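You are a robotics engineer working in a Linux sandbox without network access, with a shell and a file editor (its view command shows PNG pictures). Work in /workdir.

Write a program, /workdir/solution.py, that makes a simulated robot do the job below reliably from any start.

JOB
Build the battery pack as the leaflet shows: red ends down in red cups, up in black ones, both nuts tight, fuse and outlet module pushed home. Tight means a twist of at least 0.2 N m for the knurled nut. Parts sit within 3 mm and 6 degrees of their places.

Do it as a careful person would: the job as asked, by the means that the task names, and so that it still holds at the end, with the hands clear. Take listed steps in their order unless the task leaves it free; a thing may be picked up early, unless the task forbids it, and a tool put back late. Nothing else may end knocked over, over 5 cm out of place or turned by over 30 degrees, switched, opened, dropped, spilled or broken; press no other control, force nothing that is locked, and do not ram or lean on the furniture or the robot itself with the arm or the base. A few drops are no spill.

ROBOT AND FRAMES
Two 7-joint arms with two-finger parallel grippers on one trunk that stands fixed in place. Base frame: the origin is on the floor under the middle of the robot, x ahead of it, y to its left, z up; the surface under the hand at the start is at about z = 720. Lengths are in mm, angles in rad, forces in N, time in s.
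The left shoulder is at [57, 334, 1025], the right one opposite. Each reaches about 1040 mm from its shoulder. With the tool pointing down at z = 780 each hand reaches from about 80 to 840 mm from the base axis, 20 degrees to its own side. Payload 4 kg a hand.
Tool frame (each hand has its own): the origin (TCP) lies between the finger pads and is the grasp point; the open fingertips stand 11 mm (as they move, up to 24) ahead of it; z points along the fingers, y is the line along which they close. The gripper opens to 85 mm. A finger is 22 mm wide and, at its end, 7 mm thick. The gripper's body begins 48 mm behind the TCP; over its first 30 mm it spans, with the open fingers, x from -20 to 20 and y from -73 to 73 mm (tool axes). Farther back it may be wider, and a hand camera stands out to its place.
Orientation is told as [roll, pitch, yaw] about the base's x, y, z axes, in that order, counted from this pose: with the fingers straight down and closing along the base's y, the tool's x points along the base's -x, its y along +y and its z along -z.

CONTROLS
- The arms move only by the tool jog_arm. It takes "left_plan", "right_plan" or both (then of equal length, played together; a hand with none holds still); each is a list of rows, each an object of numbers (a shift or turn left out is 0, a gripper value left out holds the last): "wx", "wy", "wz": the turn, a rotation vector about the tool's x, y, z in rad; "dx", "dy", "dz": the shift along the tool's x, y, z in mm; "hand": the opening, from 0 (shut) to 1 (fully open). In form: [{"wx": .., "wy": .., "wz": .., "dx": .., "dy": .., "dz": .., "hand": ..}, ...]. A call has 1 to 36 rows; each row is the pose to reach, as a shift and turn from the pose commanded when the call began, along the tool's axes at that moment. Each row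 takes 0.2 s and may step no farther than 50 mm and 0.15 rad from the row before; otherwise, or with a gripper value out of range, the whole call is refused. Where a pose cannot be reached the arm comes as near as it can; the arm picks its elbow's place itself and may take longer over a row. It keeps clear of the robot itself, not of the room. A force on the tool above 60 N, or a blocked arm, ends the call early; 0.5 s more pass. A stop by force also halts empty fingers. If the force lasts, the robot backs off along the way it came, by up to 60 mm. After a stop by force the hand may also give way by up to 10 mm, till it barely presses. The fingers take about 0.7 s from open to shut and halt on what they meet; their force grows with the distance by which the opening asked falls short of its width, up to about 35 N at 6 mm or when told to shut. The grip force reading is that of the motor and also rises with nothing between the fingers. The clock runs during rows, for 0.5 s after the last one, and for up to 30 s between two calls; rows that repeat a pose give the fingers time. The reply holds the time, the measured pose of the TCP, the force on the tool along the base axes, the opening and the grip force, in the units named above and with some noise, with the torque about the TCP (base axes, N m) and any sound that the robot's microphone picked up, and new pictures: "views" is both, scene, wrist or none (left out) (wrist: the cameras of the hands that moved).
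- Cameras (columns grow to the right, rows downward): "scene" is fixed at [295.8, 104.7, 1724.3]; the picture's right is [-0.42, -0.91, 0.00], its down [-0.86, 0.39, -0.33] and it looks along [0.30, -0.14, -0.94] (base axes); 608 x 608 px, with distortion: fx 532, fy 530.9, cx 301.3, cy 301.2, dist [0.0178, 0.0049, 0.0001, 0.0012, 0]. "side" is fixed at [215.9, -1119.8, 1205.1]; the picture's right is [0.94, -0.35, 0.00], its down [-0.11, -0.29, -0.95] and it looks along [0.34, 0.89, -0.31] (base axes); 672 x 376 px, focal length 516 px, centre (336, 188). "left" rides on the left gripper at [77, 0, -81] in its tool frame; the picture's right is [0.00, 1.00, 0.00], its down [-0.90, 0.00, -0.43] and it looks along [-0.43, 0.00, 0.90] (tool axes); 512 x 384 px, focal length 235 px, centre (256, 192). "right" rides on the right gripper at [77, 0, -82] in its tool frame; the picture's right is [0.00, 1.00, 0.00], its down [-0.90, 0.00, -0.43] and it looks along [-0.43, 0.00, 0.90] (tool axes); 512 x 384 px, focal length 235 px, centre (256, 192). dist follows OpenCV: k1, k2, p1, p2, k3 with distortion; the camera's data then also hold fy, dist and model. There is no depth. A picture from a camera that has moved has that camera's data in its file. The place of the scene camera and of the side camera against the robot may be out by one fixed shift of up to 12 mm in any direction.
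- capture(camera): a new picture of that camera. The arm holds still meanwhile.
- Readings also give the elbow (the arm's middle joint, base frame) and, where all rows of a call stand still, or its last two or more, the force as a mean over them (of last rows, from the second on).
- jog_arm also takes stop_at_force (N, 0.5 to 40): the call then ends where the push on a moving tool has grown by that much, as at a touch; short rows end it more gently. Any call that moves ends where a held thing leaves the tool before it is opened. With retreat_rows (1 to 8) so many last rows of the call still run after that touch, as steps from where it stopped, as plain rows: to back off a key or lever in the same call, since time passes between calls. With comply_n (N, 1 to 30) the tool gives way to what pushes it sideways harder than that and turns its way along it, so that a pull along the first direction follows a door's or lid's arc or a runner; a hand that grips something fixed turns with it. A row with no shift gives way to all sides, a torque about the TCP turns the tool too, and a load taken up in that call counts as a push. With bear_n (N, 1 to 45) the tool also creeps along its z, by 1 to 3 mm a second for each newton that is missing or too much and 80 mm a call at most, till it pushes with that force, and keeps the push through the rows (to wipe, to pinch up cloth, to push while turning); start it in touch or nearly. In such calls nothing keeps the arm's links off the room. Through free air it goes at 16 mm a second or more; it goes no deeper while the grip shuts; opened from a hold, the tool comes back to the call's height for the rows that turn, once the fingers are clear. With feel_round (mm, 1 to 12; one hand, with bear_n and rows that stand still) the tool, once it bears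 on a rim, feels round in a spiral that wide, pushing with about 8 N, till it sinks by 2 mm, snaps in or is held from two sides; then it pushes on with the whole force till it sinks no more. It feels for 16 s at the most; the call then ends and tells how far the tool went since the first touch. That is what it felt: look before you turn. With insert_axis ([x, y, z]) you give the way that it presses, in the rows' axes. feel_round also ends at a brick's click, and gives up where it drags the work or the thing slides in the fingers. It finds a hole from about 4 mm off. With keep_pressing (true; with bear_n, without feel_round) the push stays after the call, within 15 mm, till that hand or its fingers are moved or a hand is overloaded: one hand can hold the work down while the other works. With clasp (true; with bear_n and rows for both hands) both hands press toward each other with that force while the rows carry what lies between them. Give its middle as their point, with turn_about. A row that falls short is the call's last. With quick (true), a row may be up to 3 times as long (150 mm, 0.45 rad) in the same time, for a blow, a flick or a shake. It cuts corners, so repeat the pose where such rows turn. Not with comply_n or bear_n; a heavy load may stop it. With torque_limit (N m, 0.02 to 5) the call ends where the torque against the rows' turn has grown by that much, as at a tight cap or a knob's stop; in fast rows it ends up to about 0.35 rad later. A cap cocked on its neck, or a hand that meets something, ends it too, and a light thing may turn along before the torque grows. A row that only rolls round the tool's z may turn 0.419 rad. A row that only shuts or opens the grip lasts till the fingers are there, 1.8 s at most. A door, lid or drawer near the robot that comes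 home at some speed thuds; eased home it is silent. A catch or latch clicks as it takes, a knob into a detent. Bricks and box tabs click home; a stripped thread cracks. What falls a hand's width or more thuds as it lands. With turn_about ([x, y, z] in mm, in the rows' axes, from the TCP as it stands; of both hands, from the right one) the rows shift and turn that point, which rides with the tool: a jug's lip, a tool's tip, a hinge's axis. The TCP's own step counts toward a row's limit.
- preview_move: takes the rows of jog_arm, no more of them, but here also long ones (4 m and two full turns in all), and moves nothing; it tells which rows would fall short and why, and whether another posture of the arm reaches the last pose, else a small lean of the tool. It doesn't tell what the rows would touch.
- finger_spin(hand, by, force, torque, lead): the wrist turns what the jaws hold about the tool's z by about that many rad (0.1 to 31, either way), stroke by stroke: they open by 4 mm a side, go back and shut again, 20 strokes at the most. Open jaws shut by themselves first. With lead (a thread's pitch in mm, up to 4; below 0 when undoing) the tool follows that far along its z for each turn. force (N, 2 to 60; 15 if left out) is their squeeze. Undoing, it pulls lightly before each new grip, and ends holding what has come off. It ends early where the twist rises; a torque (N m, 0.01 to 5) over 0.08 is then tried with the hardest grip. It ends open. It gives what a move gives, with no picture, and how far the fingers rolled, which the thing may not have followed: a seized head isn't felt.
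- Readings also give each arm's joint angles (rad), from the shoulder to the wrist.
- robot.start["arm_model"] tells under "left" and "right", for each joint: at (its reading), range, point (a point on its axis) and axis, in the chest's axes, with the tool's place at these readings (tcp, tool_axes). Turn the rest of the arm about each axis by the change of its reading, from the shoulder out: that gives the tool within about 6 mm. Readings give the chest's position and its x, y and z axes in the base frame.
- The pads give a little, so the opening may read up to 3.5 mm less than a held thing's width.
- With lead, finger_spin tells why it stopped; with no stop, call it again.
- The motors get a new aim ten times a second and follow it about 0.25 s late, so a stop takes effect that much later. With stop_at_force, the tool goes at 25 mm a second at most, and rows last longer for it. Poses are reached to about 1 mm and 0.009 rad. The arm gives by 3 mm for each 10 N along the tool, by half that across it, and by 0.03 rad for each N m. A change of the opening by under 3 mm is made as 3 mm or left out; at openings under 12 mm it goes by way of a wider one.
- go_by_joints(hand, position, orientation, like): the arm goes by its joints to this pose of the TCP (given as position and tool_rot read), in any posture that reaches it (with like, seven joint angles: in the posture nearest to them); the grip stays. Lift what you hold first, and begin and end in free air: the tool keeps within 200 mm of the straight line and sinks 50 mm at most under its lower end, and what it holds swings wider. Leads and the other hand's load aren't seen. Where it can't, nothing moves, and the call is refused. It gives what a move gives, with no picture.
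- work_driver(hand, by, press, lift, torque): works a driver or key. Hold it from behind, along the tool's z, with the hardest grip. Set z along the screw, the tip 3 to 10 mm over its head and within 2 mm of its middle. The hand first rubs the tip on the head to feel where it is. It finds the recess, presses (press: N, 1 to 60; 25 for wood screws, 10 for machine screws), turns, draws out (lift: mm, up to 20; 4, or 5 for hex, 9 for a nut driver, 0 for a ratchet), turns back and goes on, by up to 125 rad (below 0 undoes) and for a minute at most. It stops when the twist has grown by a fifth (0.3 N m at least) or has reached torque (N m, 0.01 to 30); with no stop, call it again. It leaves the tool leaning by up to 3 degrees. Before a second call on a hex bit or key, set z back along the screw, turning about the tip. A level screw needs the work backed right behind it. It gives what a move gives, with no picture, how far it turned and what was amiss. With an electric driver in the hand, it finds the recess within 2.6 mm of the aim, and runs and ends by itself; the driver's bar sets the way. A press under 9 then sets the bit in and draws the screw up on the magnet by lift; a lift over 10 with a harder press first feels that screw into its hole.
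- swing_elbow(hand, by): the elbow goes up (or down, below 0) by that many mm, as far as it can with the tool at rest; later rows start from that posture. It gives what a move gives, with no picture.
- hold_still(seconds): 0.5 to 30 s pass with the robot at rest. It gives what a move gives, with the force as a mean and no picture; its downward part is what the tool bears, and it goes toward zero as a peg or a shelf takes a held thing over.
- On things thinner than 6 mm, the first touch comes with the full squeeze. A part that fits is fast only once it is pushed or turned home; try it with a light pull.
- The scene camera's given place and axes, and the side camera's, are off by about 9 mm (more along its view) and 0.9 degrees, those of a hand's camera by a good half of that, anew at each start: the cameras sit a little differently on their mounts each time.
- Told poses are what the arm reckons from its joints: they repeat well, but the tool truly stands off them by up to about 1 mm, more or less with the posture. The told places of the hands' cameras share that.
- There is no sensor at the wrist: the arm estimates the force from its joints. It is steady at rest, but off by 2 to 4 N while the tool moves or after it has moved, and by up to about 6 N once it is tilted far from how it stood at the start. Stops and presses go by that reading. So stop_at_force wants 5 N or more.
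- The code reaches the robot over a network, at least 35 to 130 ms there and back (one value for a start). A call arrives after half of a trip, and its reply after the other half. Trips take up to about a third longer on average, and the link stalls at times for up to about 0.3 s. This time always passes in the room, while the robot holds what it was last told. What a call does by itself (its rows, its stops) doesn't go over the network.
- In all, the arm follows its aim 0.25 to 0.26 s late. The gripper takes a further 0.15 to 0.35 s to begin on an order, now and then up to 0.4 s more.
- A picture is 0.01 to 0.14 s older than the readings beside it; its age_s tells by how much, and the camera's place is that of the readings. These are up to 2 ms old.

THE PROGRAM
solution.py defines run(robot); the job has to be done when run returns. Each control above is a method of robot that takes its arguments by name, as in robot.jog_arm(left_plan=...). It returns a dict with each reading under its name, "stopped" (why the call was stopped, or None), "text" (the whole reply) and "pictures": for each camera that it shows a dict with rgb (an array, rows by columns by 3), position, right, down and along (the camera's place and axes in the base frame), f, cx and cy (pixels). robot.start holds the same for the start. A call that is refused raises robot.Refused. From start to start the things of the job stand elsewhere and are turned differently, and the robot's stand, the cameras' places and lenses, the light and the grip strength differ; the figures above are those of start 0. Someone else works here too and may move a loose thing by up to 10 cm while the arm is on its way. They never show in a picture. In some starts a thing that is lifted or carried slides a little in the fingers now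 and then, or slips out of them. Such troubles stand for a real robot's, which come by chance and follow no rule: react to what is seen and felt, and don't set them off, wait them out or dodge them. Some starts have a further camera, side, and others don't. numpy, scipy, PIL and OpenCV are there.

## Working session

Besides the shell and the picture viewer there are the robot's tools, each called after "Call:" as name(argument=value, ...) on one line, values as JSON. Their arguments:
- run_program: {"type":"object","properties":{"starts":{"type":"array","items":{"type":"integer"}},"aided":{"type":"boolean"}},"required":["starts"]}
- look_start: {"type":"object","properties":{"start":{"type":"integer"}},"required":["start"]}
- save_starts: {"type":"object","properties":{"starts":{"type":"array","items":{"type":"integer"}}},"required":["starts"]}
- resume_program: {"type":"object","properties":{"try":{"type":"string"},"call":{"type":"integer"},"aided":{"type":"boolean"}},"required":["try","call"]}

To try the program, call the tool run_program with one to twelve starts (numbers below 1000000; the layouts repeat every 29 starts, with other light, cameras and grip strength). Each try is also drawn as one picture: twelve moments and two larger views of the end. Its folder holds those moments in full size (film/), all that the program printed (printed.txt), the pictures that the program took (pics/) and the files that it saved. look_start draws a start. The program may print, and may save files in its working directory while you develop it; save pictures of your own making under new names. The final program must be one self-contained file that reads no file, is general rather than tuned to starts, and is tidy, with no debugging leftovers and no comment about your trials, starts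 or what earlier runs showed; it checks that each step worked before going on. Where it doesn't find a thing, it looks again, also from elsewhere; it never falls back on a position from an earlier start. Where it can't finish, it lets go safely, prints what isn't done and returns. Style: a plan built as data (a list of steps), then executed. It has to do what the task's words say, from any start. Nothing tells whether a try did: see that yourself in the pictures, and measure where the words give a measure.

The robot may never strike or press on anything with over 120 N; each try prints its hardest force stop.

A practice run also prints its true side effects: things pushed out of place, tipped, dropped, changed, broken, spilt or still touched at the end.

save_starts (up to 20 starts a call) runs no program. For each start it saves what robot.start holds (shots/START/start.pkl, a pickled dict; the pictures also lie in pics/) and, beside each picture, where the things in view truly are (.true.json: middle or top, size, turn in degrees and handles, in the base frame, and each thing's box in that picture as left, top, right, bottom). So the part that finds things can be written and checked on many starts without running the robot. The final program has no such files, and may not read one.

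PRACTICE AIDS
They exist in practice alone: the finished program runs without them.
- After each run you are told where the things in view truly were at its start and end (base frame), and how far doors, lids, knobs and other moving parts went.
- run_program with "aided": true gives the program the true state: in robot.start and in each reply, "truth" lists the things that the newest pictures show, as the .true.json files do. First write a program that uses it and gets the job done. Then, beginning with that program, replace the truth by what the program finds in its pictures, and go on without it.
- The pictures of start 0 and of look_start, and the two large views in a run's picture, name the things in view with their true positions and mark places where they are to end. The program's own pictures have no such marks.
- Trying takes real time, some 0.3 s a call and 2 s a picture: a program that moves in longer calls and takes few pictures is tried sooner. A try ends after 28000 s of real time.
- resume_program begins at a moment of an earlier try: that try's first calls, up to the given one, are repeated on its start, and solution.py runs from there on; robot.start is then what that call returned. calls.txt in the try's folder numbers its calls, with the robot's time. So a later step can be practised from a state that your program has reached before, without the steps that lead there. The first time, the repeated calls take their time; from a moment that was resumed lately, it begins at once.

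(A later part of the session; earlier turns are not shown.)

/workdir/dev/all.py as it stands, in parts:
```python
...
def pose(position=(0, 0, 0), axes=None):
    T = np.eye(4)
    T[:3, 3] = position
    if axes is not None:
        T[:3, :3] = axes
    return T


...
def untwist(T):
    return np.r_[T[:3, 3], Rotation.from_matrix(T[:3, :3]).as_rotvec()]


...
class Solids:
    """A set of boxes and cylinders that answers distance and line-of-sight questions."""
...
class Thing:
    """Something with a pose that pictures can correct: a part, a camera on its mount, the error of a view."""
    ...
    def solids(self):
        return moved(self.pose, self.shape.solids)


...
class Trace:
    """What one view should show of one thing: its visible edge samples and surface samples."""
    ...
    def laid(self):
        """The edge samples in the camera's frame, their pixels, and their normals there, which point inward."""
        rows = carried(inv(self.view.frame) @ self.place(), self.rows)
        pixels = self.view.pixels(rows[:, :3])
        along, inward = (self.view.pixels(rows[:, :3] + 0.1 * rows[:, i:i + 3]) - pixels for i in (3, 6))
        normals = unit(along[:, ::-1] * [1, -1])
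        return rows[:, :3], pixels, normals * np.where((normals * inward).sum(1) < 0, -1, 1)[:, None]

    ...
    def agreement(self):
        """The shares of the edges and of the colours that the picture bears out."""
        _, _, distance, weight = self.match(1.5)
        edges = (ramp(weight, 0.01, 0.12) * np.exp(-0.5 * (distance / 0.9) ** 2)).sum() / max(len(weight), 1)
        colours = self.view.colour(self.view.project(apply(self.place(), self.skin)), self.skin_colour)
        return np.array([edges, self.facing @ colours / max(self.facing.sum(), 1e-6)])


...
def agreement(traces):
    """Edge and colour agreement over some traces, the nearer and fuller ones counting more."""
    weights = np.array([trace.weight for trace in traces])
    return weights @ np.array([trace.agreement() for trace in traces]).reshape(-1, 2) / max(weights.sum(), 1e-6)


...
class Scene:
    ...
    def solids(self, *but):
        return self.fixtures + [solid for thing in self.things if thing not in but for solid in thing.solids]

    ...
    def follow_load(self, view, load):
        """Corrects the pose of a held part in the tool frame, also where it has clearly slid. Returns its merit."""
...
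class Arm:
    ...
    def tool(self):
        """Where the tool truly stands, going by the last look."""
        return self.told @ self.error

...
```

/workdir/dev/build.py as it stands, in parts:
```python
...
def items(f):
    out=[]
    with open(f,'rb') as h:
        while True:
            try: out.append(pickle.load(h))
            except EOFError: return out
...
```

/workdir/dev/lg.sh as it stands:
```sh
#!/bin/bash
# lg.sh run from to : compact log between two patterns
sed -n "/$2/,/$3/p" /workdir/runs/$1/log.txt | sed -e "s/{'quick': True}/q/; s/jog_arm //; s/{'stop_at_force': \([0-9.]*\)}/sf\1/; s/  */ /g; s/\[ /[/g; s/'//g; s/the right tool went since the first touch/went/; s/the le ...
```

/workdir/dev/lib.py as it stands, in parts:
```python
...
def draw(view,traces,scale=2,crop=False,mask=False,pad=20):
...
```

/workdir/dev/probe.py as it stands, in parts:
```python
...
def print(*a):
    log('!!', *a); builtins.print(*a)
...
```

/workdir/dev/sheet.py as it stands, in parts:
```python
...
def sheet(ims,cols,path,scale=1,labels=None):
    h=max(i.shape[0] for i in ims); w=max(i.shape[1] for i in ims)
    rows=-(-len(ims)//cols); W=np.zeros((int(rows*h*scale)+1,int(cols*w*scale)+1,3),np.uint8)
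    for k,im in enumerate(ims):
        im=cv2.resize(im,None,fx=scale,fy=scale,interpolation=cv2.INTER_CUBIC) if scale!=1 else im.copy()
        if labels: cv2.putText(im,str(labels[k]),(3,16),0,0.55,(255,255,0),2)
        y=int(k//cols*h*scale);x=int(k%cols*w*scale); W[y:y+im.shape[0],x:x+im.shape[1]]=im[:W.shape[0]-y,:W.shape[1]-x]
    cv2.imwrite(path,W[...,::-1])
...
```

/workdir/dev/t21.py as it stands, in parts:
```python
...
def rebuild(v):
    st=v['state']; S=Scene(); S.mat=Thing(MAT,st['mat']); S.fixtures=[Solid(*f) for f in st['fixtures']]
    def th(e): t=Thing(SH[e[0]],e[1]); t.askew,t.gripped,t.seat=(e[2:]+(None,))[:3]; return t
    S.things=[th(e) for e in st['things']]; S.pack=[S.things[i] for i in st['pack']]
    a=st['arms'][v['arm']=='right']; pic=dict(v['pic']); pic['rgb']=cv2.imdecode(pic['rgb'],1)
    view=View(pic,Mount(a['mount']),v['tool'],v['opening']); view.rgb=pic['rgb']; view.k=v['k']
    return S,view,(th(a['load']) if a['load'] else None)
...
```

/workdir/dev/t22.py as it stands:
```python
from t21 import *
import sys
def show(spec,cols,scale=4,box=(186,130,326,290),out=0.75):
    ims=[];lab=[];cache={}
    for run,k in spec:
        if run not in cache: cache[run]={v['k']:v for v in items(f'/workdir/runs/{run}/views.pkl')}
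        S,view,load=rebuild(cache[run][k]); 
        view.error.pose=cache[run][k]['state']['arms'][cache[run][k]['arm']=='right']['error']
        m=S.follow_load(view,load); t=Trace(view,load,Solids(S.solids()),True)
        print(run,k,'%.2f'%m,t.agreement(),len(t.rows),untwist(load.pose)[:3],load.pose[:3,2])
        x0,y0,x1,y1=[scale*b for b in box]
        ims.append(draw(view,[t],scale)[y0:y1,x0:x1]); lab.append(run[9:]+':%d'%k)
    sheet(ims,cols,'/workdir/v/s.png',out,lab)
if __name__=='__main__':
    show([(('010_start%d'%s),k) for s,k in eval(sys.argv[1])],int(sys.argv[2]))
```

View /workdir/v/s.png

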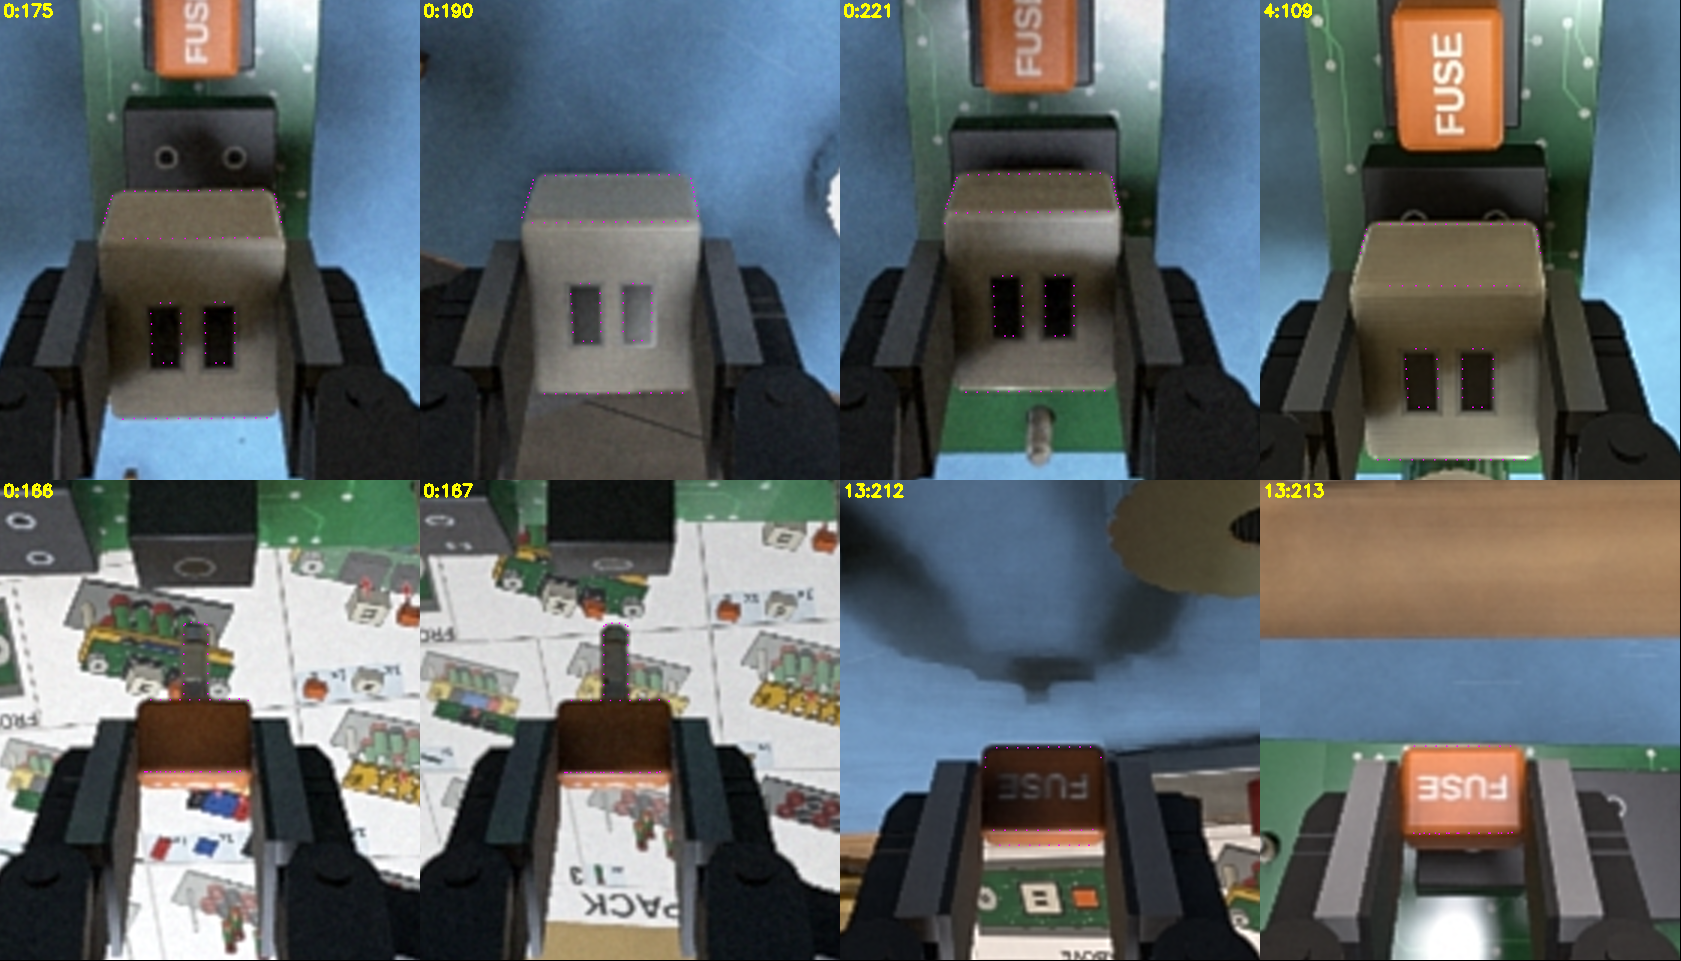

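```bash
cd /workdir; for r in 009_start0 009_start3 009_start13 010_start0 010_start3 010_start4 010_start13; do echo == $r $(grep -c "MOVE fetch" runs/$r/log.txt) fetches; grep "SLID\|!!" runs/$r/log.txt | grep -v "outlet module: the part lay" | sed 's/  */ /g; s/\[ /[/' | cut -c1-110; done; grep -h -A3 "follow fuse\|follow outlet" runs/010_start*/log.txt | grep " r1 " | sed 's/.*F/F/' | awk '{print $NF}' | sort | uniq -c
```

```text
== 009_start0 3 fetches
 v14 load cell merit 0.54 off [1.75 0.06 0.02 -0.01 3.44 -0. ] SLID
 v28 load cell merit 0.27 off [6.16 -0.1 9.86 0.04 8.31 0. ] SLID
 v29 load cell merit 0.34 off [-7.57 0.12 6.9 -0.04 -13.52 -0.01] SLID
 v30 load cell merit 0.34 off [-2.9 -0. 9.82 0.07 9.97 0.02] SLID
 v31 load cell merit 0.46 off [0.68 0.06 9.4 -0.03 -12.03 -0.01] SLID
== 009_start3 1 fetches
 v14 load sleeve merit 0.60 off [4.18 0.26 -2.06 -0.11 -1.4 -0.05] SLID
!! sleeve 1: the sleeve does not go down
!! sleeve 1: the sleeve does not go down
!! sleeve 1: the sleeve does not go down
!! Not done: sleeve 1; sleeve 2; holder; red link
== 009_start13 2 fetches
!! outlet module: the part slipped out of the fingers
== 010_start0 27 fetches
 v43 load cell merit 0.45 off [1.94 0.11 -0.98 0.02 1.96 0.01] SLID
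!! red link: no way was found to fit the red link
!! red link: no way was found to fit the red link
!! red link: no way was found to fit the red link
!! board: the board does not go down
 v159 load board merit 0.72 off [-0.35 0.11 1.54 0.02 1.63 0.06] SLID
 v166 load fuse merit 0.76 off [-4.82 0.14 8.25 -0.03 10.16 0.04] SLID
== 010_start3 15 fetches
!! Not done: outlet module
== 010_start4 14 fetches
!! black link: the part slipped out of the fingers
!! black link: no way was found to fit the black link
== 010_start13 28 fetches
!! cell 5, red end up: the part slipped out of the fingers
!! cell 3, red end down: the part lay badly in the fingers, and was put down
 v74 load cell merit 0.40 off [2.16 -0.24 -2.37 0.09 3.25 0.03] SLID
!! cell 3, red end down: the cell does not go down
!! cell 3, red end down: the part lay badly in the fingers, and was put down
 v112 load cell merit 0.64 off [-4.68 0.25 11.43 0.02 -3.15 0.04] SLID
 v116 load cell merit 0.51 off [1.5 0.21 -4.78 0.02 0.04 0.01] SLID
!! sleeve 1: the part slipped out of the fingers
!! holder: the part slipped out of the fingers
 v173 load red link merit 0.83 off [-2.9 -0.07 4.61 -0.03 -10.61 0.15] SLID
!! red link: jog_arm was refused: row 1 steps farther than a row can; nothing moved
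!! black link: no way was found to fit the black link
 v212 load fuse merit 0.67 off [-4.38 -0.08 7.56 0.02 -5.65 -0.02] SLID
 v213 load fuse merit 0.55 off [-1.75 -0.06 -1.43 0.02 11.38 -0.03] SLID
!! fuse: the fuse does not go down
 v219 load fuse merit 0.73 off [-3.66 -0.12 4.45 0.02 0.22 -0.01] SLID
!! Not done: outlet module
      5 -0.3
      4 o22.0
      1 o22.1
      6 o29.9
     15 o30.0
```

```bash
cd /workdir; dev/lg.sh 010_start0 "STEP fuse" "STEP outlet" 170 | cut -c1-200; cd dev; python t22.py "((3,68),(3,69),(4,97),(4,100),(0,171),(13,218),(13,219),(13,222))" 4
```

```text
STEP fuse t570 call 468
 MOVE fetch right cost 5.0 [785.1 -253.2 758.6] z [0.71 0.01 -0.71] y [0.02 -1. -0. ] 21.2 0.2s
 #470 t574.5 q R [785.5 -253.8 787. ] r11 e[-0.7 -0.6 -0.1]/0.26 F[1. 0.5 0.5] o41.2 q7 -0.2
 v165 follow fuse merit 0.47 moved [0.03 1.25 0. ] 2.10 err [0.02 -0. -0.01]
 #472 t576.5 sf10 R [784.1 -252.7 757.6] r5 e[-1. 0.2 -1. ]/0.29 F[1.1 1.9 2.4] o41.2
 #473 t578.3 R [784.1 -252.7 757.7] r1 e[-1. 0.2 -0.9]/0.29 F[1.1 1.7 2.4] o22.0
 MOVE seat right cost 0.9 [701.9 -11.9 867.7] z [0.71 -0. -0.7 ] y [0. 1. -0.] None 0.0s
 #475 t583.0 q R [702.3 -11.9 897.7] r20 e[0.4 0. -0.6]/0.49 F[-0.1 1.6 0.3] o22.0 q7 1.5
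 v166 load fuse merit 0.76 off [-4.82 0.14 8.25 -0.03 10.16 0.04] SLID
 v166 follow base merit 0.56 moved [0.4 0.23 0. ] 0.32 err [-1.83 0.01 -0.82]
 MOVE seat right cost 1.2 [690.8 -11.8 866.2] z [0.82 0. -0.57] y [-0. 1. 0.] None 0.0s
 #478 t585.5 q R [690.1 -11.2 895.1] r3 e[-0.3 0.6 0.4]/0.07 F[0.8 2. 0.8] o22.0 q7 0.6
 v167 load fuse merit 0.81 off [-0.13 0.05 -0.02 -0.02 -0.11 0.04] 
 v167 follow base merit 0.57 moved [0.45 0.28 0. ] 0.13 err [-1.64 -0. -0.51]
 #480 t587.0 R [690.9 -12. 883.9] r3 e[-0. -0.1 -0.1]/0.21 F[0.3 2. 1.9] o22.0
 v168 load fuse merit 0.82 off [-0.13 -0.01 -0.04 -0.01 -0.05 0.04] 
 v168 follow base merit 0.55 moved [-0.54 -0.75 0. ] 0.01 err [-1.66 0.02 -0.54]
 miss 0.85 [0.71 0.56 19.49 -0.01 0.01 -0.17]
 #482 t588.6 R [690.7 -13.4 883.4] r3 e[0.5 -0.8 -0.5]/0.32 F[0.1 3. 1.3] o22.0
 v169 load fuse merit 0.82 off [-0.13 0.01 -0.03 -0.02 -0.07 0.05] 
 v169 follow base merit 0.55 moved [0.29 0.03 0. ] 0.05 err [-1.59 0. -0.49]
 miss 0.69 [-0.01 -0.81 18.83 0.01 -0.08 0.25]
 #484 t590.2 R [690.1 -12.1 885. ] r3 e[-0.6 0.5 0.9]/0.45 F[1.2 1.1 0.6] o22.0
 v170 load fuse merit 0.83 off [-0.09 -0.04 -0.04 -0.01 -0.05 0.04] 
 v170 follow base merit 0.57 moved [-0.01 0.3 0. ] 0.08 err [-1.45 0. -0.45]
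 miss 0.91 [-0.63 0.11 20.28 0.19 0.36 -0.17]
 #486 t591.7 R [690.8 -11.7 883.7] r3 e[0.1 0.5 -0.5]/0.18 F[1.5 2.2 2.1] o22.0
 v171 load fuse merit 0.81 off [-0.13 0.02 -0.04 -0.02 -0.06 0.03] 
 v171 follow base merit 0.56 moved [-0.08 -0.06 0. ] 0.09 err [-1.64 0. -0.5 ]
 miss 0.59 [0.24 0.58 19.22 0.08 -0.07 -0.26]
 #488 t593.9 sf7.0 R [690.7 -11.7 880.3] r12 e[-0.1 -0. 19.8]/0.66 F[1.2 1.9 2.6] o22.0
 > touch
 sink h 15.8 drift [-0.1 0. ]
 #489 t611.4 {bear_n: 8, feel_round: 3, insert_axis: [0.83, 0.0, 0.56]} R [692.5 -11.6 875.5] r1 e[1.8 0.1 -4.8]/0.49 F[-4.1 -0.3 9.8] o22.0
 > {went: [0.3, 0.3, -1.1]} 
 #490 t614.1 sf30 R [694. -10.6 873. ] r11 e[1.5 1. 18.5]/1.82 F[-11.3 -3.1 30.5] o22.0
 sink h 14.5 drift [1.5 1. ]
 #491 t616.2 R [693.2 -10.4 873.2] r1 e[-0.8 0.2 0.2]/0.00 F[0.9 0.8 0.8] o34.9
 #492 t617.3 R [695. -10.8 890.5] r3 e[1. -0.2 -24.5]/2.37 F[1.8 1.5 0. ] o34.9
 v172 follow base merit 0.53 moved [0.16 0.47 0. ] 0.02 err [-1.39 -0.02 -0.43]
 v172 bears fuse False share 0.76 [0.07 0.04] [720. -11. 839.]
 #495 t622.1 q R [721.6 -12.1 893.3] r17 e[-0.3 -0.6 0.8]/0.37 F[-0.9 0.4 0.5] o0.0 q7 -0.5
 v173 follow base merit 0.53 moved [-1.27 -0.52 0. ] 0.37 err [0.31 -0.16 -1.59]
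 #497 t623.1 R [718.9 -12.7 891.9] r1 e[1.6 0.3 4.8]/0.55 F[1.4 0. 5.2] o0.0
 #498 t625.0 sf7.0 R [719.2 -13.2 890.2] r10 e[0.3 -0.5 17.1]/0.24 F[0.3 -0.1 0.1] o0.0
 > touch
 sink h 13.1 drift [0.3 -0.5]
 #499 t628.3 sf35 R [719.3 -12.3 879.4] r14 e[0.1 0.9 16.3]/0.54 F[-3.6 -1. 18.9] o0.0
 > {heard: snap} 
 sink h 12.3 drift [0.1 0.9]
 #500 t629.2 R [718.8 -12.3 879.4] r2 e[-0.5 -0. -6. ]/0.24 F[-2.3 -0.2 12.2] o0.0
 #501 t630.6 sf7.0 R [719.3 -12.3 879.4] r4 e[0.5 0. 6.3]/0.30 F[-3.9 0. 17.6] o0.0
 sink h 2.3 drift [0.5 -0. ]
 #502 t631.9 R [718.2 -13.3 904.5] r3 e[-1.1 -1. -16.9]/0.81 F[-1.3 0.5 0.3] o0.0
STEP outlet module t632 call 502
010_start3 68 0.74 [0.78 0.91] 49 [ 4.65  0.08 32.69] [-0.71 -0.   -0.71]
010_start3 69 0.73 [0.78 0.9 ] 50 [ 2.06  0.02 36.92] [-0.71 -0.   -0.71]
010_start4 97 0.36 [0.54 0.46] 49 [ 4.8  -0.12 31.65] [-0.71  0.   -0.71]
010_start4 100 0.50 [0.9  0.25] 29 [-5.67 -0.   31.88] [ 0.71 -0.   -0.71]
010_start0 171 0.81 [0.89 0.86] 54 [ 4.13  0.19 38.75] [-0.82 -0.   -0.57]
010_start13 218 0.59 [0.77 0.62] 30 [-7.77 -0.15 38.79] [ 0.63 -0.   -0.78]
010_start13 219 0.73 [0.87 0.72] 41 [-11.52  -0.27  43.19] [ 0.63  0.   -0.78]
010_start13 222 0.67 [0.8  0.73] 40 [-11.38  -0.32  43.23] [ 0.62  0.   -0.78]
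```

View /workdir/v/s.png

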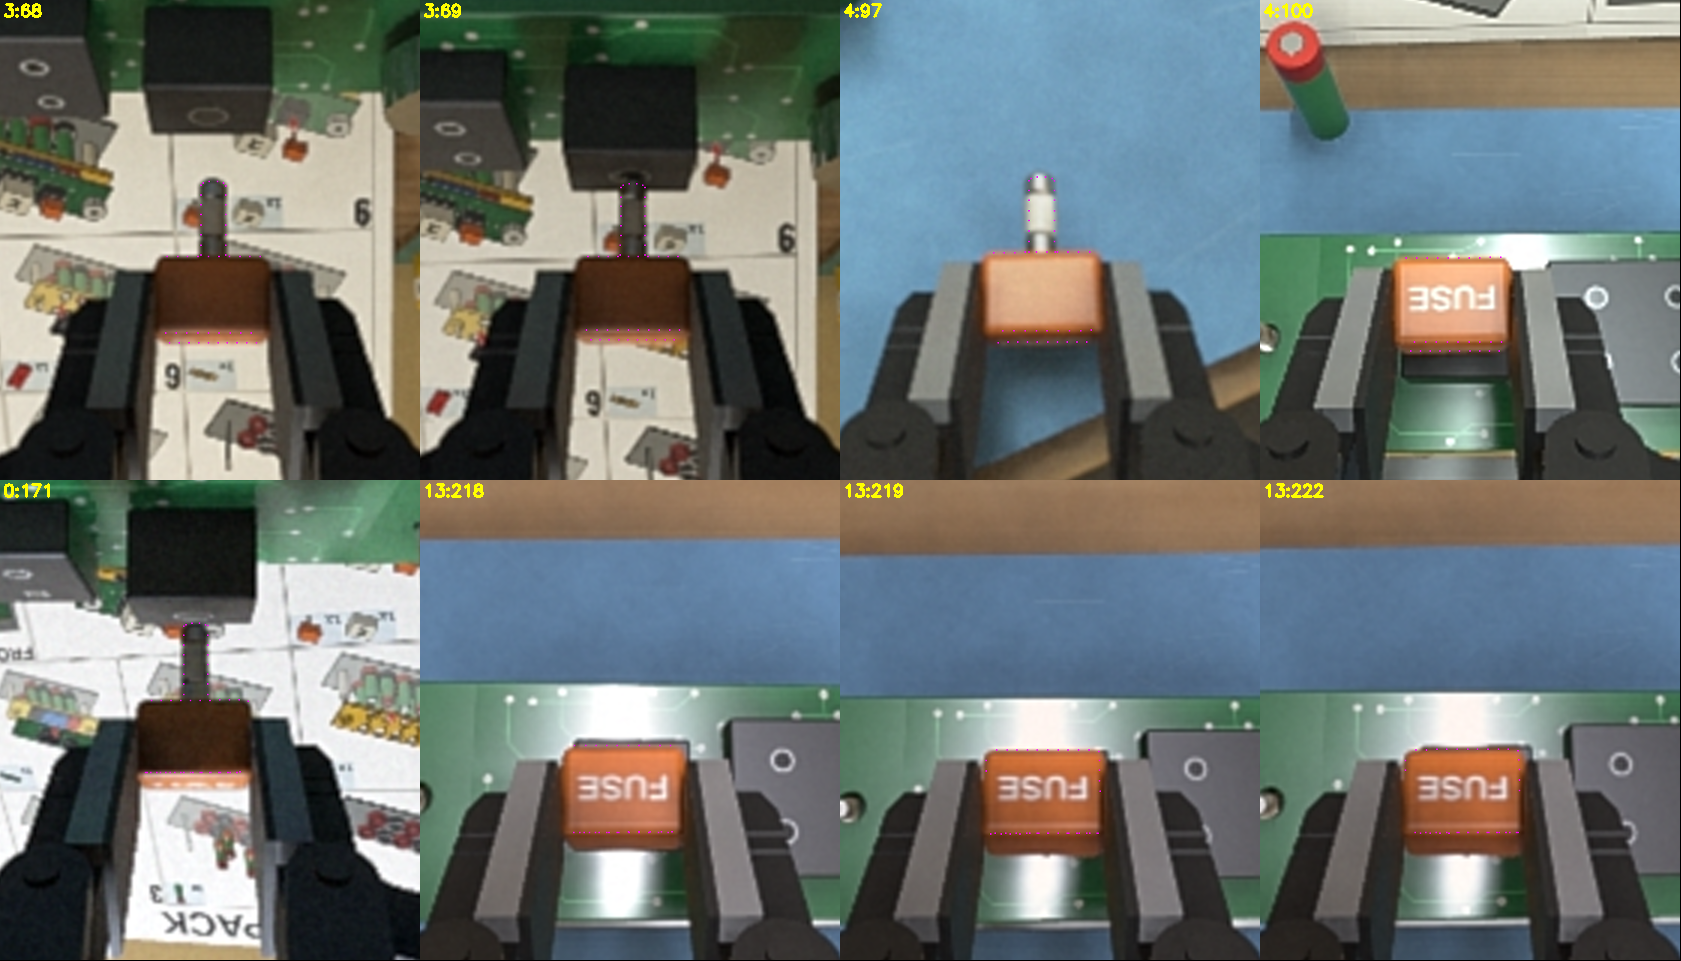

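```bash
cd /workdir/dev; cat > t23.py <<'E'
from t21 import *
import sys
def show(spec,cols,scale=4,box=(186,110,326,290),out=0.75):
    ims=[];lab=[];cache={}
    for run,k in spec:
        if run not in cache: cache[run]={v['k']:v for v in items(f'/workdir/runs/{run}/views.pkl')}
        S,view,load=rebuild(cache[run][k]); a=cache[run][k]['state']['arms'][cache[run][k]['arm']=='right']
        view.error.pose=a['error']
        t0=Trace(view,Thing(load.shape,load.gripped),Solids(S.solids()),True)
        m=S.follow_load(view,load); t=Trace(view,load,Solids(S.solids()),True)
        print(run,k,load.shape.name,'%.2f'%m,t0.agreement(),t.agreement(),len(t.rows),untwist(t0.thing.pose)[:3],t0.thing.pose[:3,2],'->',untwist(load.pose)[:3],load.pose[:3,2],'g',-view.tool[2,:3],view.opening)
        x0,y0,x1,y1=[scale*b for b in box]
        im=draw(view,[t0],scale)
        for q in (t.laid()[1]+.5)*scale-.5: im[int(round(q[1])):int(round(q[1]))+2,int(round(q[0])):int(round(q[0]))+2]=(0,255,255)
        ims.append(im[y0:y1,x0:x1]); lab.append(run[9:]+':%d'%k)
    sheet(ims,cols,'/workdir/v/s.png',out,lab)
if __name__=='__main__':
    show([(('010_start%d'%s),k) for s,k in eval(sys.argv[1])],int(sys.argv[2]))
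E
python t23.py "((13,112),(13,116),(13,173),(13,74),(0,43),(0,159),(13,212),(13,213))" 4; grep -B3 "lay badly" ../runs/010_start13/log.txt | grep "load cell"
```

```text
010_start13 112 cell 0.64 [0.06 0.37] [0.71 0.83] 43 [-16.38   0.    49.9 ] [ 0.5  -0.   -0.87] -> [-22.88   0.23  60.38] [ 0.54  0.   -0.84] g [0.78 0.52 0.35] 18.0
010_start13 116 cell 0.51 [0.31 0.91] [0.55 0.89] 118 [ 1.8  -0.    5.31] [-0.28  0.    0.96] -> [3.29 0.22 0.53] [-0.27 -0.    0.96] g [-0.28  0.    0.96] 18.4
010_start13 173 red link 0.83 [0.64 0.95] [0.85 0.95] 112 [-2.39 -0.   24.92] [ 0.37  0.   -0.93] -> [-7.65 -0.08 28.86] [ 0.54  0.   -0.84] g [-0.37 -0.    0.93] 56.1
010_start13 74 cell 0.26 [0.3  0.62] [0.33 0.64] 119 [ 3.04 -0.    7.07] [-0.27  0.    0.96] -> [2.75 0.15 6.97] [-0.27  0.    0.96] g [-0.27 -0.    0.96] 18.4
010_start0 43 cell 0.45 [0.32 0.71] [0.55 0.69] 92 [ 1.78 -0.    6.2 ] [-0.2   0.    0.98] -> [3.37 0.11 5.17] [-0.17 -0.    0.99] g [-0.19 -0.    0.98] 18.1
010_start0 159 board 0.72 [0.52 0.89] [0.77 0.9 ] 232 [17.47 -0.   30.96] [ 0.1  -0.   -0.99] -> [17.56  0.13 31.99] [ 0.08  0.   -1.  ] g [-0.1   0.    0.99] 36.0
010_start13 212 fuse 0.67 [0.53 0.51] [0.89 0.6 ] 33 [-4.96 -0.   31.44] [ 0.7   0.   -0.71] -> [-10.82  -0.08  38.44] [ 0.77 -0.   -0.64] g [0.71 0.   0.7 ] 22.1
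010_start13 213 fuse 0.55 [0.55 0.4 ] [0.86 0.4 ] 30 [-10.82  -0.08  38.44] [ 0.77 -0.   -0.64] -> [-7.95 -0.15 38.71] [ 0.63 -0.   -0.78] g [-0.77 -0.    0.64] 22.1
```

View /workdir/v/s.png

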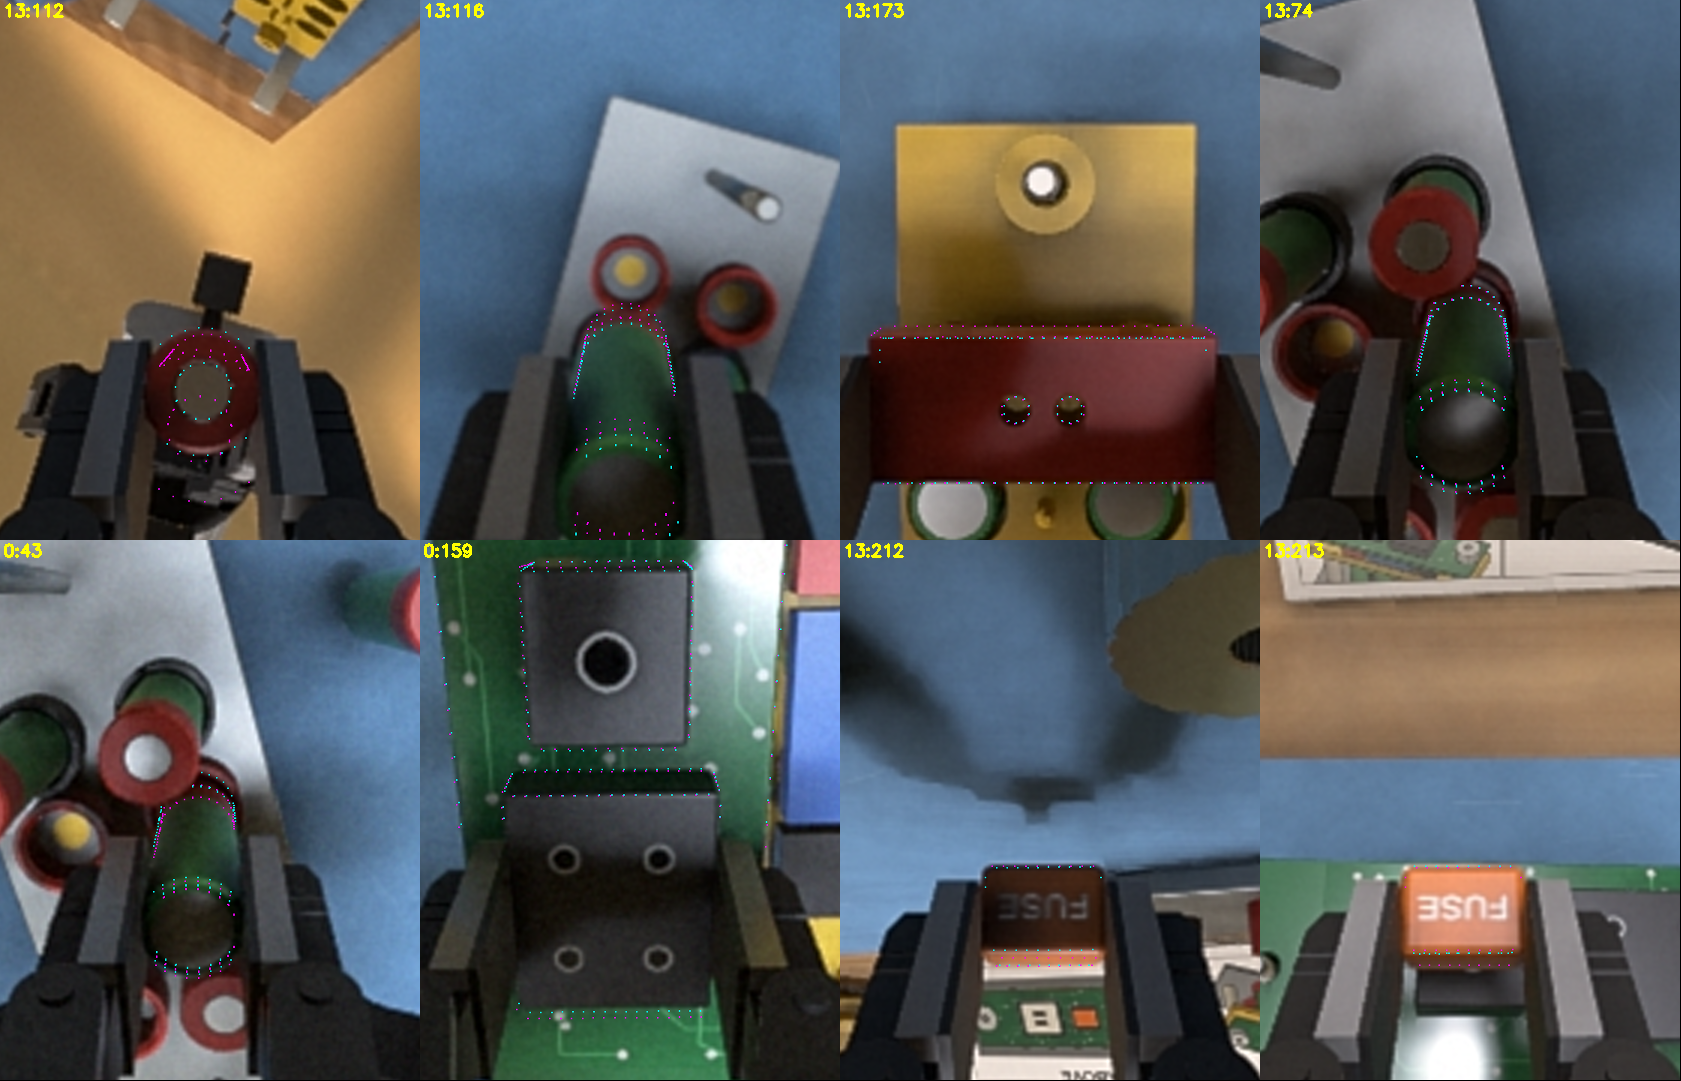

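```bash
cd /workdir/dev; cat > t24.py <<'E'
from t21 import *
import sys
ims=[];lab=[];cache={}
for s,k,(x0,y0,w,h) in eval(sys.argv[1]):
    run=s if isinstance(s,str) else '010_start%d'%s
    if run not in cache: cache[run]={v['k']:v for v in items(f'/workdir/runs/{run}/views.pkl')}
    rgb=cv2.imdecode(cache[run][k]['pic']['rgb'],1)[y0:y0+h,x0:x0+w]
    rgb=(255*(rgb/255.)**0.7).astype(np.uint8)
    ims.append(cv2.resize(rgb,None,fx=480/w,fy=480/w,interpolation=cv2.INTER_CUBIC)); lab.append(run[9:]+':%d'%k)
sheet(ims,int(sys.argv[2]),'/workdir/v/s.png',1,lab)
E
python t24.py "((13,173,(190,205,70,70)),(4,109,(216,195,80,90)),(4,97,(221,178,70,80)),(0,43,(226,175,70,90)),(13,74,(216,175,80,100)),(4,100,(221,195,70,70)))" 3
```

```text
(no output)
```

View /workdir/v/s.png

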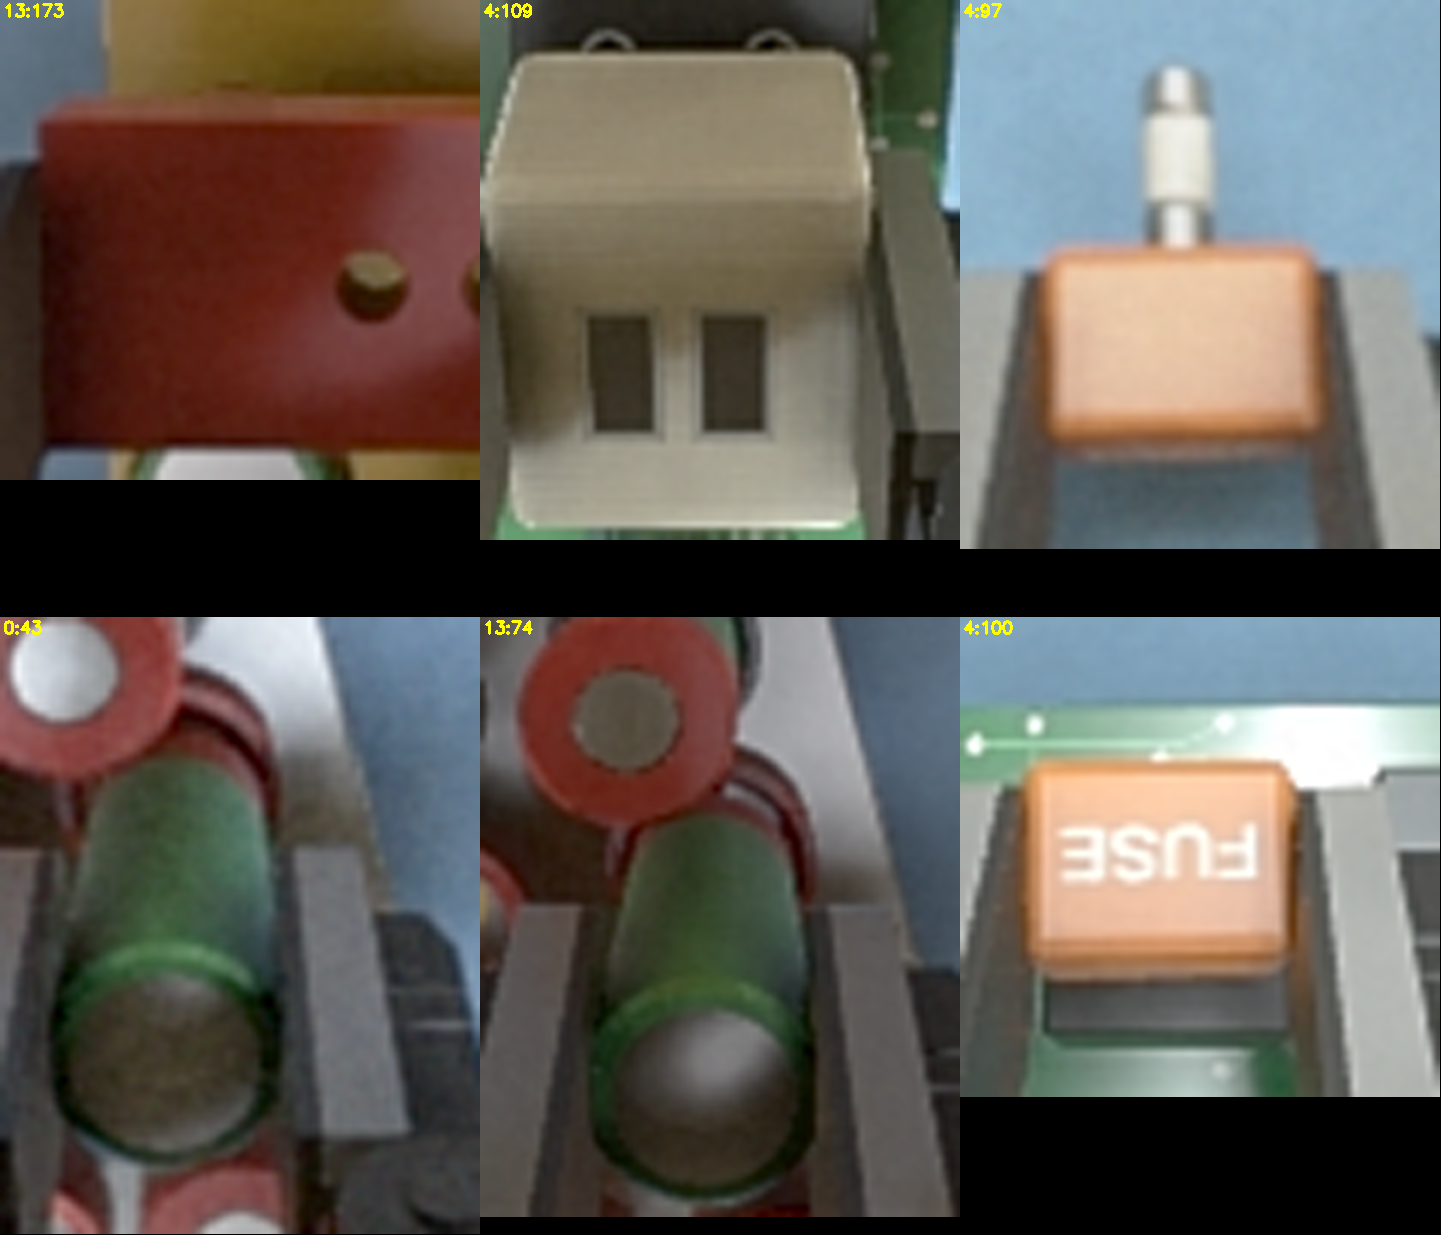

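```bash
cd /workdir; f(){ grep -v "load\|follow base\|miss\| q [LR]\| r3 " ; }; dev/lg.sh 010_start4 "STEP fuse" "END" 190 | f | tail -38; echo; dev/lg.sh 010_start0 "v224 load" "END" 190 | f; echo;  dev/lg.sh 010_start3 "v71 load" "STEP outlet" 190 | f
```

```text
 #293 t414.2 sf30 R [702.7 -63.3 867.4] r9 e[0.4 0.7 10.6]/0.47 F[-2.1 1.2 13.8] o22.0
 > {heard: snap} 
 sink h 6.6 drift [0.4 0.7]
 #294 t415.8 R [703.3 -63.4 867.2] r1 e[0.6 -0.1 -0.2]/0.18 F[0.8 2.6 -1.6] o34.8
 v105 bears fuse True share 1.00 [0.74 0.4 ] [721. -63. 839.]
 #300 t421.7 R [720. -63.8 887.7] r1 e[-0.2 -0.4 -0.3]/0.19 F[0.3 -1.4 -0.2] o0.0
 #301 t423.7 sf7.0 R [720.5 -63.4 879.1] r7 e[0.4 0.2 5.1]/0.35 F[-0.2 -1.7 6.5] o0.0
 sink h 1.1 drift [0.5 0.4]
 #302 t425.8 sf35 R [720.5 -63.3 878.9] r8 e[0. 0.1 14.9]/0.41 F[-3.4 -3.3 23.8] o0.0
 sink h 10.9 drift [-0. 0.1]
 #303 t426.8 R [720.5 -63.3 879. ] r2 e[-0. -0. -5.9]/0.11 F[-1.4 -2.2 16.8] o0.0
 sink h 0.9 drift [-0. -0.]
STEP outlet module t429 call 305
 MOVE fetch right cost 0.4 [526.2 -320.6 767.1] z [0. 0. -1.] y [0.91 -0.42 0. ] 29.5 0.2s
 v107 follow outlet merit 0.70 moved [-0.13 0.53 0. ] 0.33 err [-0.01 0.01 0.12]
 #309 t435.9 sf10 R [525.9 -320.1 767. ] r5 e[-0.2 -0. -0.3]/0.12 F[0.5 1.1 -0.4] o49.6
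 #310 t437.7 R [527. -320.3 767.7] r1 e[0.9 -0.2 0.4]/0.17 F[0.2 1.7 -0.8] o30.0
 MOVE seat right cost 0.3 [720.8 -108.2 860.1] z [0. -0. -1.] y [1. 0. 0.] None 0.0s
 #322 t449.6 sf7.0 R [720.8 -107.5 867.9] r9 e[-0.3 -0.7 12.5]/0.23 F[0.2 -0.8 1.4] o30.0
 > touch
 sink h 8.5 drift [-0.3 -0.7]
 #323 t466.8 {bear_n: 8, feel_round: 3, insert_axis: [0.01, -0.0, 1.0]} R [718.8 -107. 865.6] r1 e[-2. 0.5 -2.3]/0.89 F[4.3 -2.5 6.4] o30.0
 > {went: [-2.1, 0.3, -1.8]} 
 #324 t469.2 sf30 R [719.3 -107. 860.6] r9 e[0.5 0. 11.2]/0.17 F[0.3 -5.9 20.4] o30.0
 > {heard: snap} 
 sink h 7.2 drift [0.5 -0. ]
 #325 t470.8 R [719.2 -107.2 860.5] r1 e[-0.1 -0.2 -0.1]/0.23 F[-0.5 -1.3 -0.4] o43.6
 v113 bears outlet True share 1.00 [0.67 0.55] [720. -108. 839.]
 #331 t476.0 R [719.8 -107.9 887.3] r1 e[-0.4 -0. 0.3]/0.10 F[0.9 1.3 -1.2] o0.0
 #332 t478.2 sf7.0 R [720.1 -107.5 879. ] r8 e[0.1 0.4 6. ]/0.10 F[-0.2 0.9 0.3] o0.0
 > touch
 sink h 2.0 drift [0.3 0.4]
 #333 t480.6 sf35 R [720.4 -107.4 878.9] r9 e[0.3 0.1 15.9]/0.24 F[-4.2 -0.6 18.7] o0.0
 sink h 11.9 drift [0.3 0.1]
 #334 t481.6 R [720.4 -107.4 878.9] r2 e[0. -0. -6.]/0.00 F[-2.5 0. 11.7] o0.0
 > touch
 sink h 2.1 drift [-0.1 0.2]
END t488 calls 338

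 #664 t817.3 sf7.0 R [719.9 -60. 874.4] r9 e[0.2 -0.2 13. ]/0.13 F[-0.8 0. 1.6] o30.0
 > touch
 sink h 9.0 drift [0.2 -0.2]
 #665 t834.4 {bear_n: 8, feel_round: 3, insert_axis: [-0.11, -0.01, 0.99]} R [717.8 -59.2 871.7] r1 e[-2.1 0.8 -2.7]/1.53 F[2.3 -0.2 9. ] o30.0
 > {went: [-2.2, 0.8, -2.3]} 
 #666 t836.7 sf30 R [717.9 -58.9 867.4] r9 e[0.1 0.3 12. ]/0.37 F[-2.4 -3.1 22.3] o30.0
 > {heard: snap} 
 sink h 8.0 drift [0.1 0.3]
 #667 t838.3 R [717.8 -59. 867.4] r1 e[-0.1 -0.1 0. ]/0.13 F[-0.4 0. 1.1] o44.0
 v225 bears outlet True share 1.00 [0.65 0.33] [719. -56. 839.]
 #673 t843.1 R [718.2 -56.8 887.1] r1 e[-0.1 0.1 0.6]/0.24 F[-0.8 1. 0.7] o0.0
 #674 t845.5 sf7.0 R [718.2 -57.4 878.7] r8 e[-0. -0.5 6.2]/0.15 F[-0.7 0.4 0.8] o0.0
 > touch
 sink h 2.2 drift [0. -0.6]
 #675 t847.9 sf35 R [718.7 -57.2 878.6] r9 e[0.5 0.2 16.1]/0.60 F[-4.2 -1.7 19.1] o0.0
 sink h 12.1 drift [0.5 0.2]
 #676 t848.8 R [718.7 -57.2 878.6] r2 e[-0. -0. -6.]/0.11 F[-2.9 -1.2 12.2] o0.0
 #677 t850.3 sf7.0 R [718.5 -57.3 878.8] r4 e[-0.2 -0.1 6.3]/0.11 F[-0.9 0.6 1.6] o0.0
 > touch
 sink h 2.3 drift [-0.2 -0.1]
END t855 calls 680

 #199 t334.7 sf7.0 R [699. -112.4 881.6] r12 e[-0.6 0. 20.3]/0.00 F[-1. 3. 1.8] o22.0
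 > touch
 sink h 16.3 drift [-0.6 0. ]
 #200 t337.5 {bear_n: 8, feel_round: 3, insert_axis: [0.71, -0.0, 0.71]} R [698.3 -112.3 872.1] r1 e[-0.7 0.1 -9.5]/0.52 F[-1.2 3.7 3.9] o22.0
 > stopped in row 1 (right hand): it sank and bears again, or is held from two sides {went: [-0.7, -0.1, -5.5]} 
 #201 t339.9 sf30 R [699.3 -112.2 865.8] r9 e[1. 0.1 10.5]/0.99 F[-5.4 0.9 16.1] o22.0
 > {heard: snap} 
 sink h 6.5 drift [1. 0.1]
 #202 t341.6 R [699.2 -112.2 865.8] r1 e[-0.1 0. 0. ]/0.06 F[-0.9 2.1 2.7] o34.8
 v72 bears fuse True share 0.82 [0.62 0.89] [720. -112. 839.]
 #208 t348.4 R [719.5 -112.3 888.2] r1 e[0.5 -0.4 0.2]/0.21 F[2.5 2.2 -1.6] o0.0
 #209 t350.6 sf7.0 R [719.9 -112.1 878.9] r8 e[0.7 -0. 4.9]/0.19 F[2.6 2.4 0.4] o0.0
 > touch
 sink h 0.9 drift [0.4 0.2]
 #210 t352.9 sf35 R [720.2 -112. 878.6] r8 e[0.3 0.1 14.6]/0.56 F[-1. 1.4 17. ] o0.0
 sink h 10.6 drift [0.3 0.1]
 #211 t353.9 R [720.1 -112. 878.7] r2 e[-0.1 -0. -5.9]/0.13 F[0.6 1.8 10. ] o0.0
 sink h 0.6 drift [0.1 0. ]
STEP outlet module t356 call 213
```

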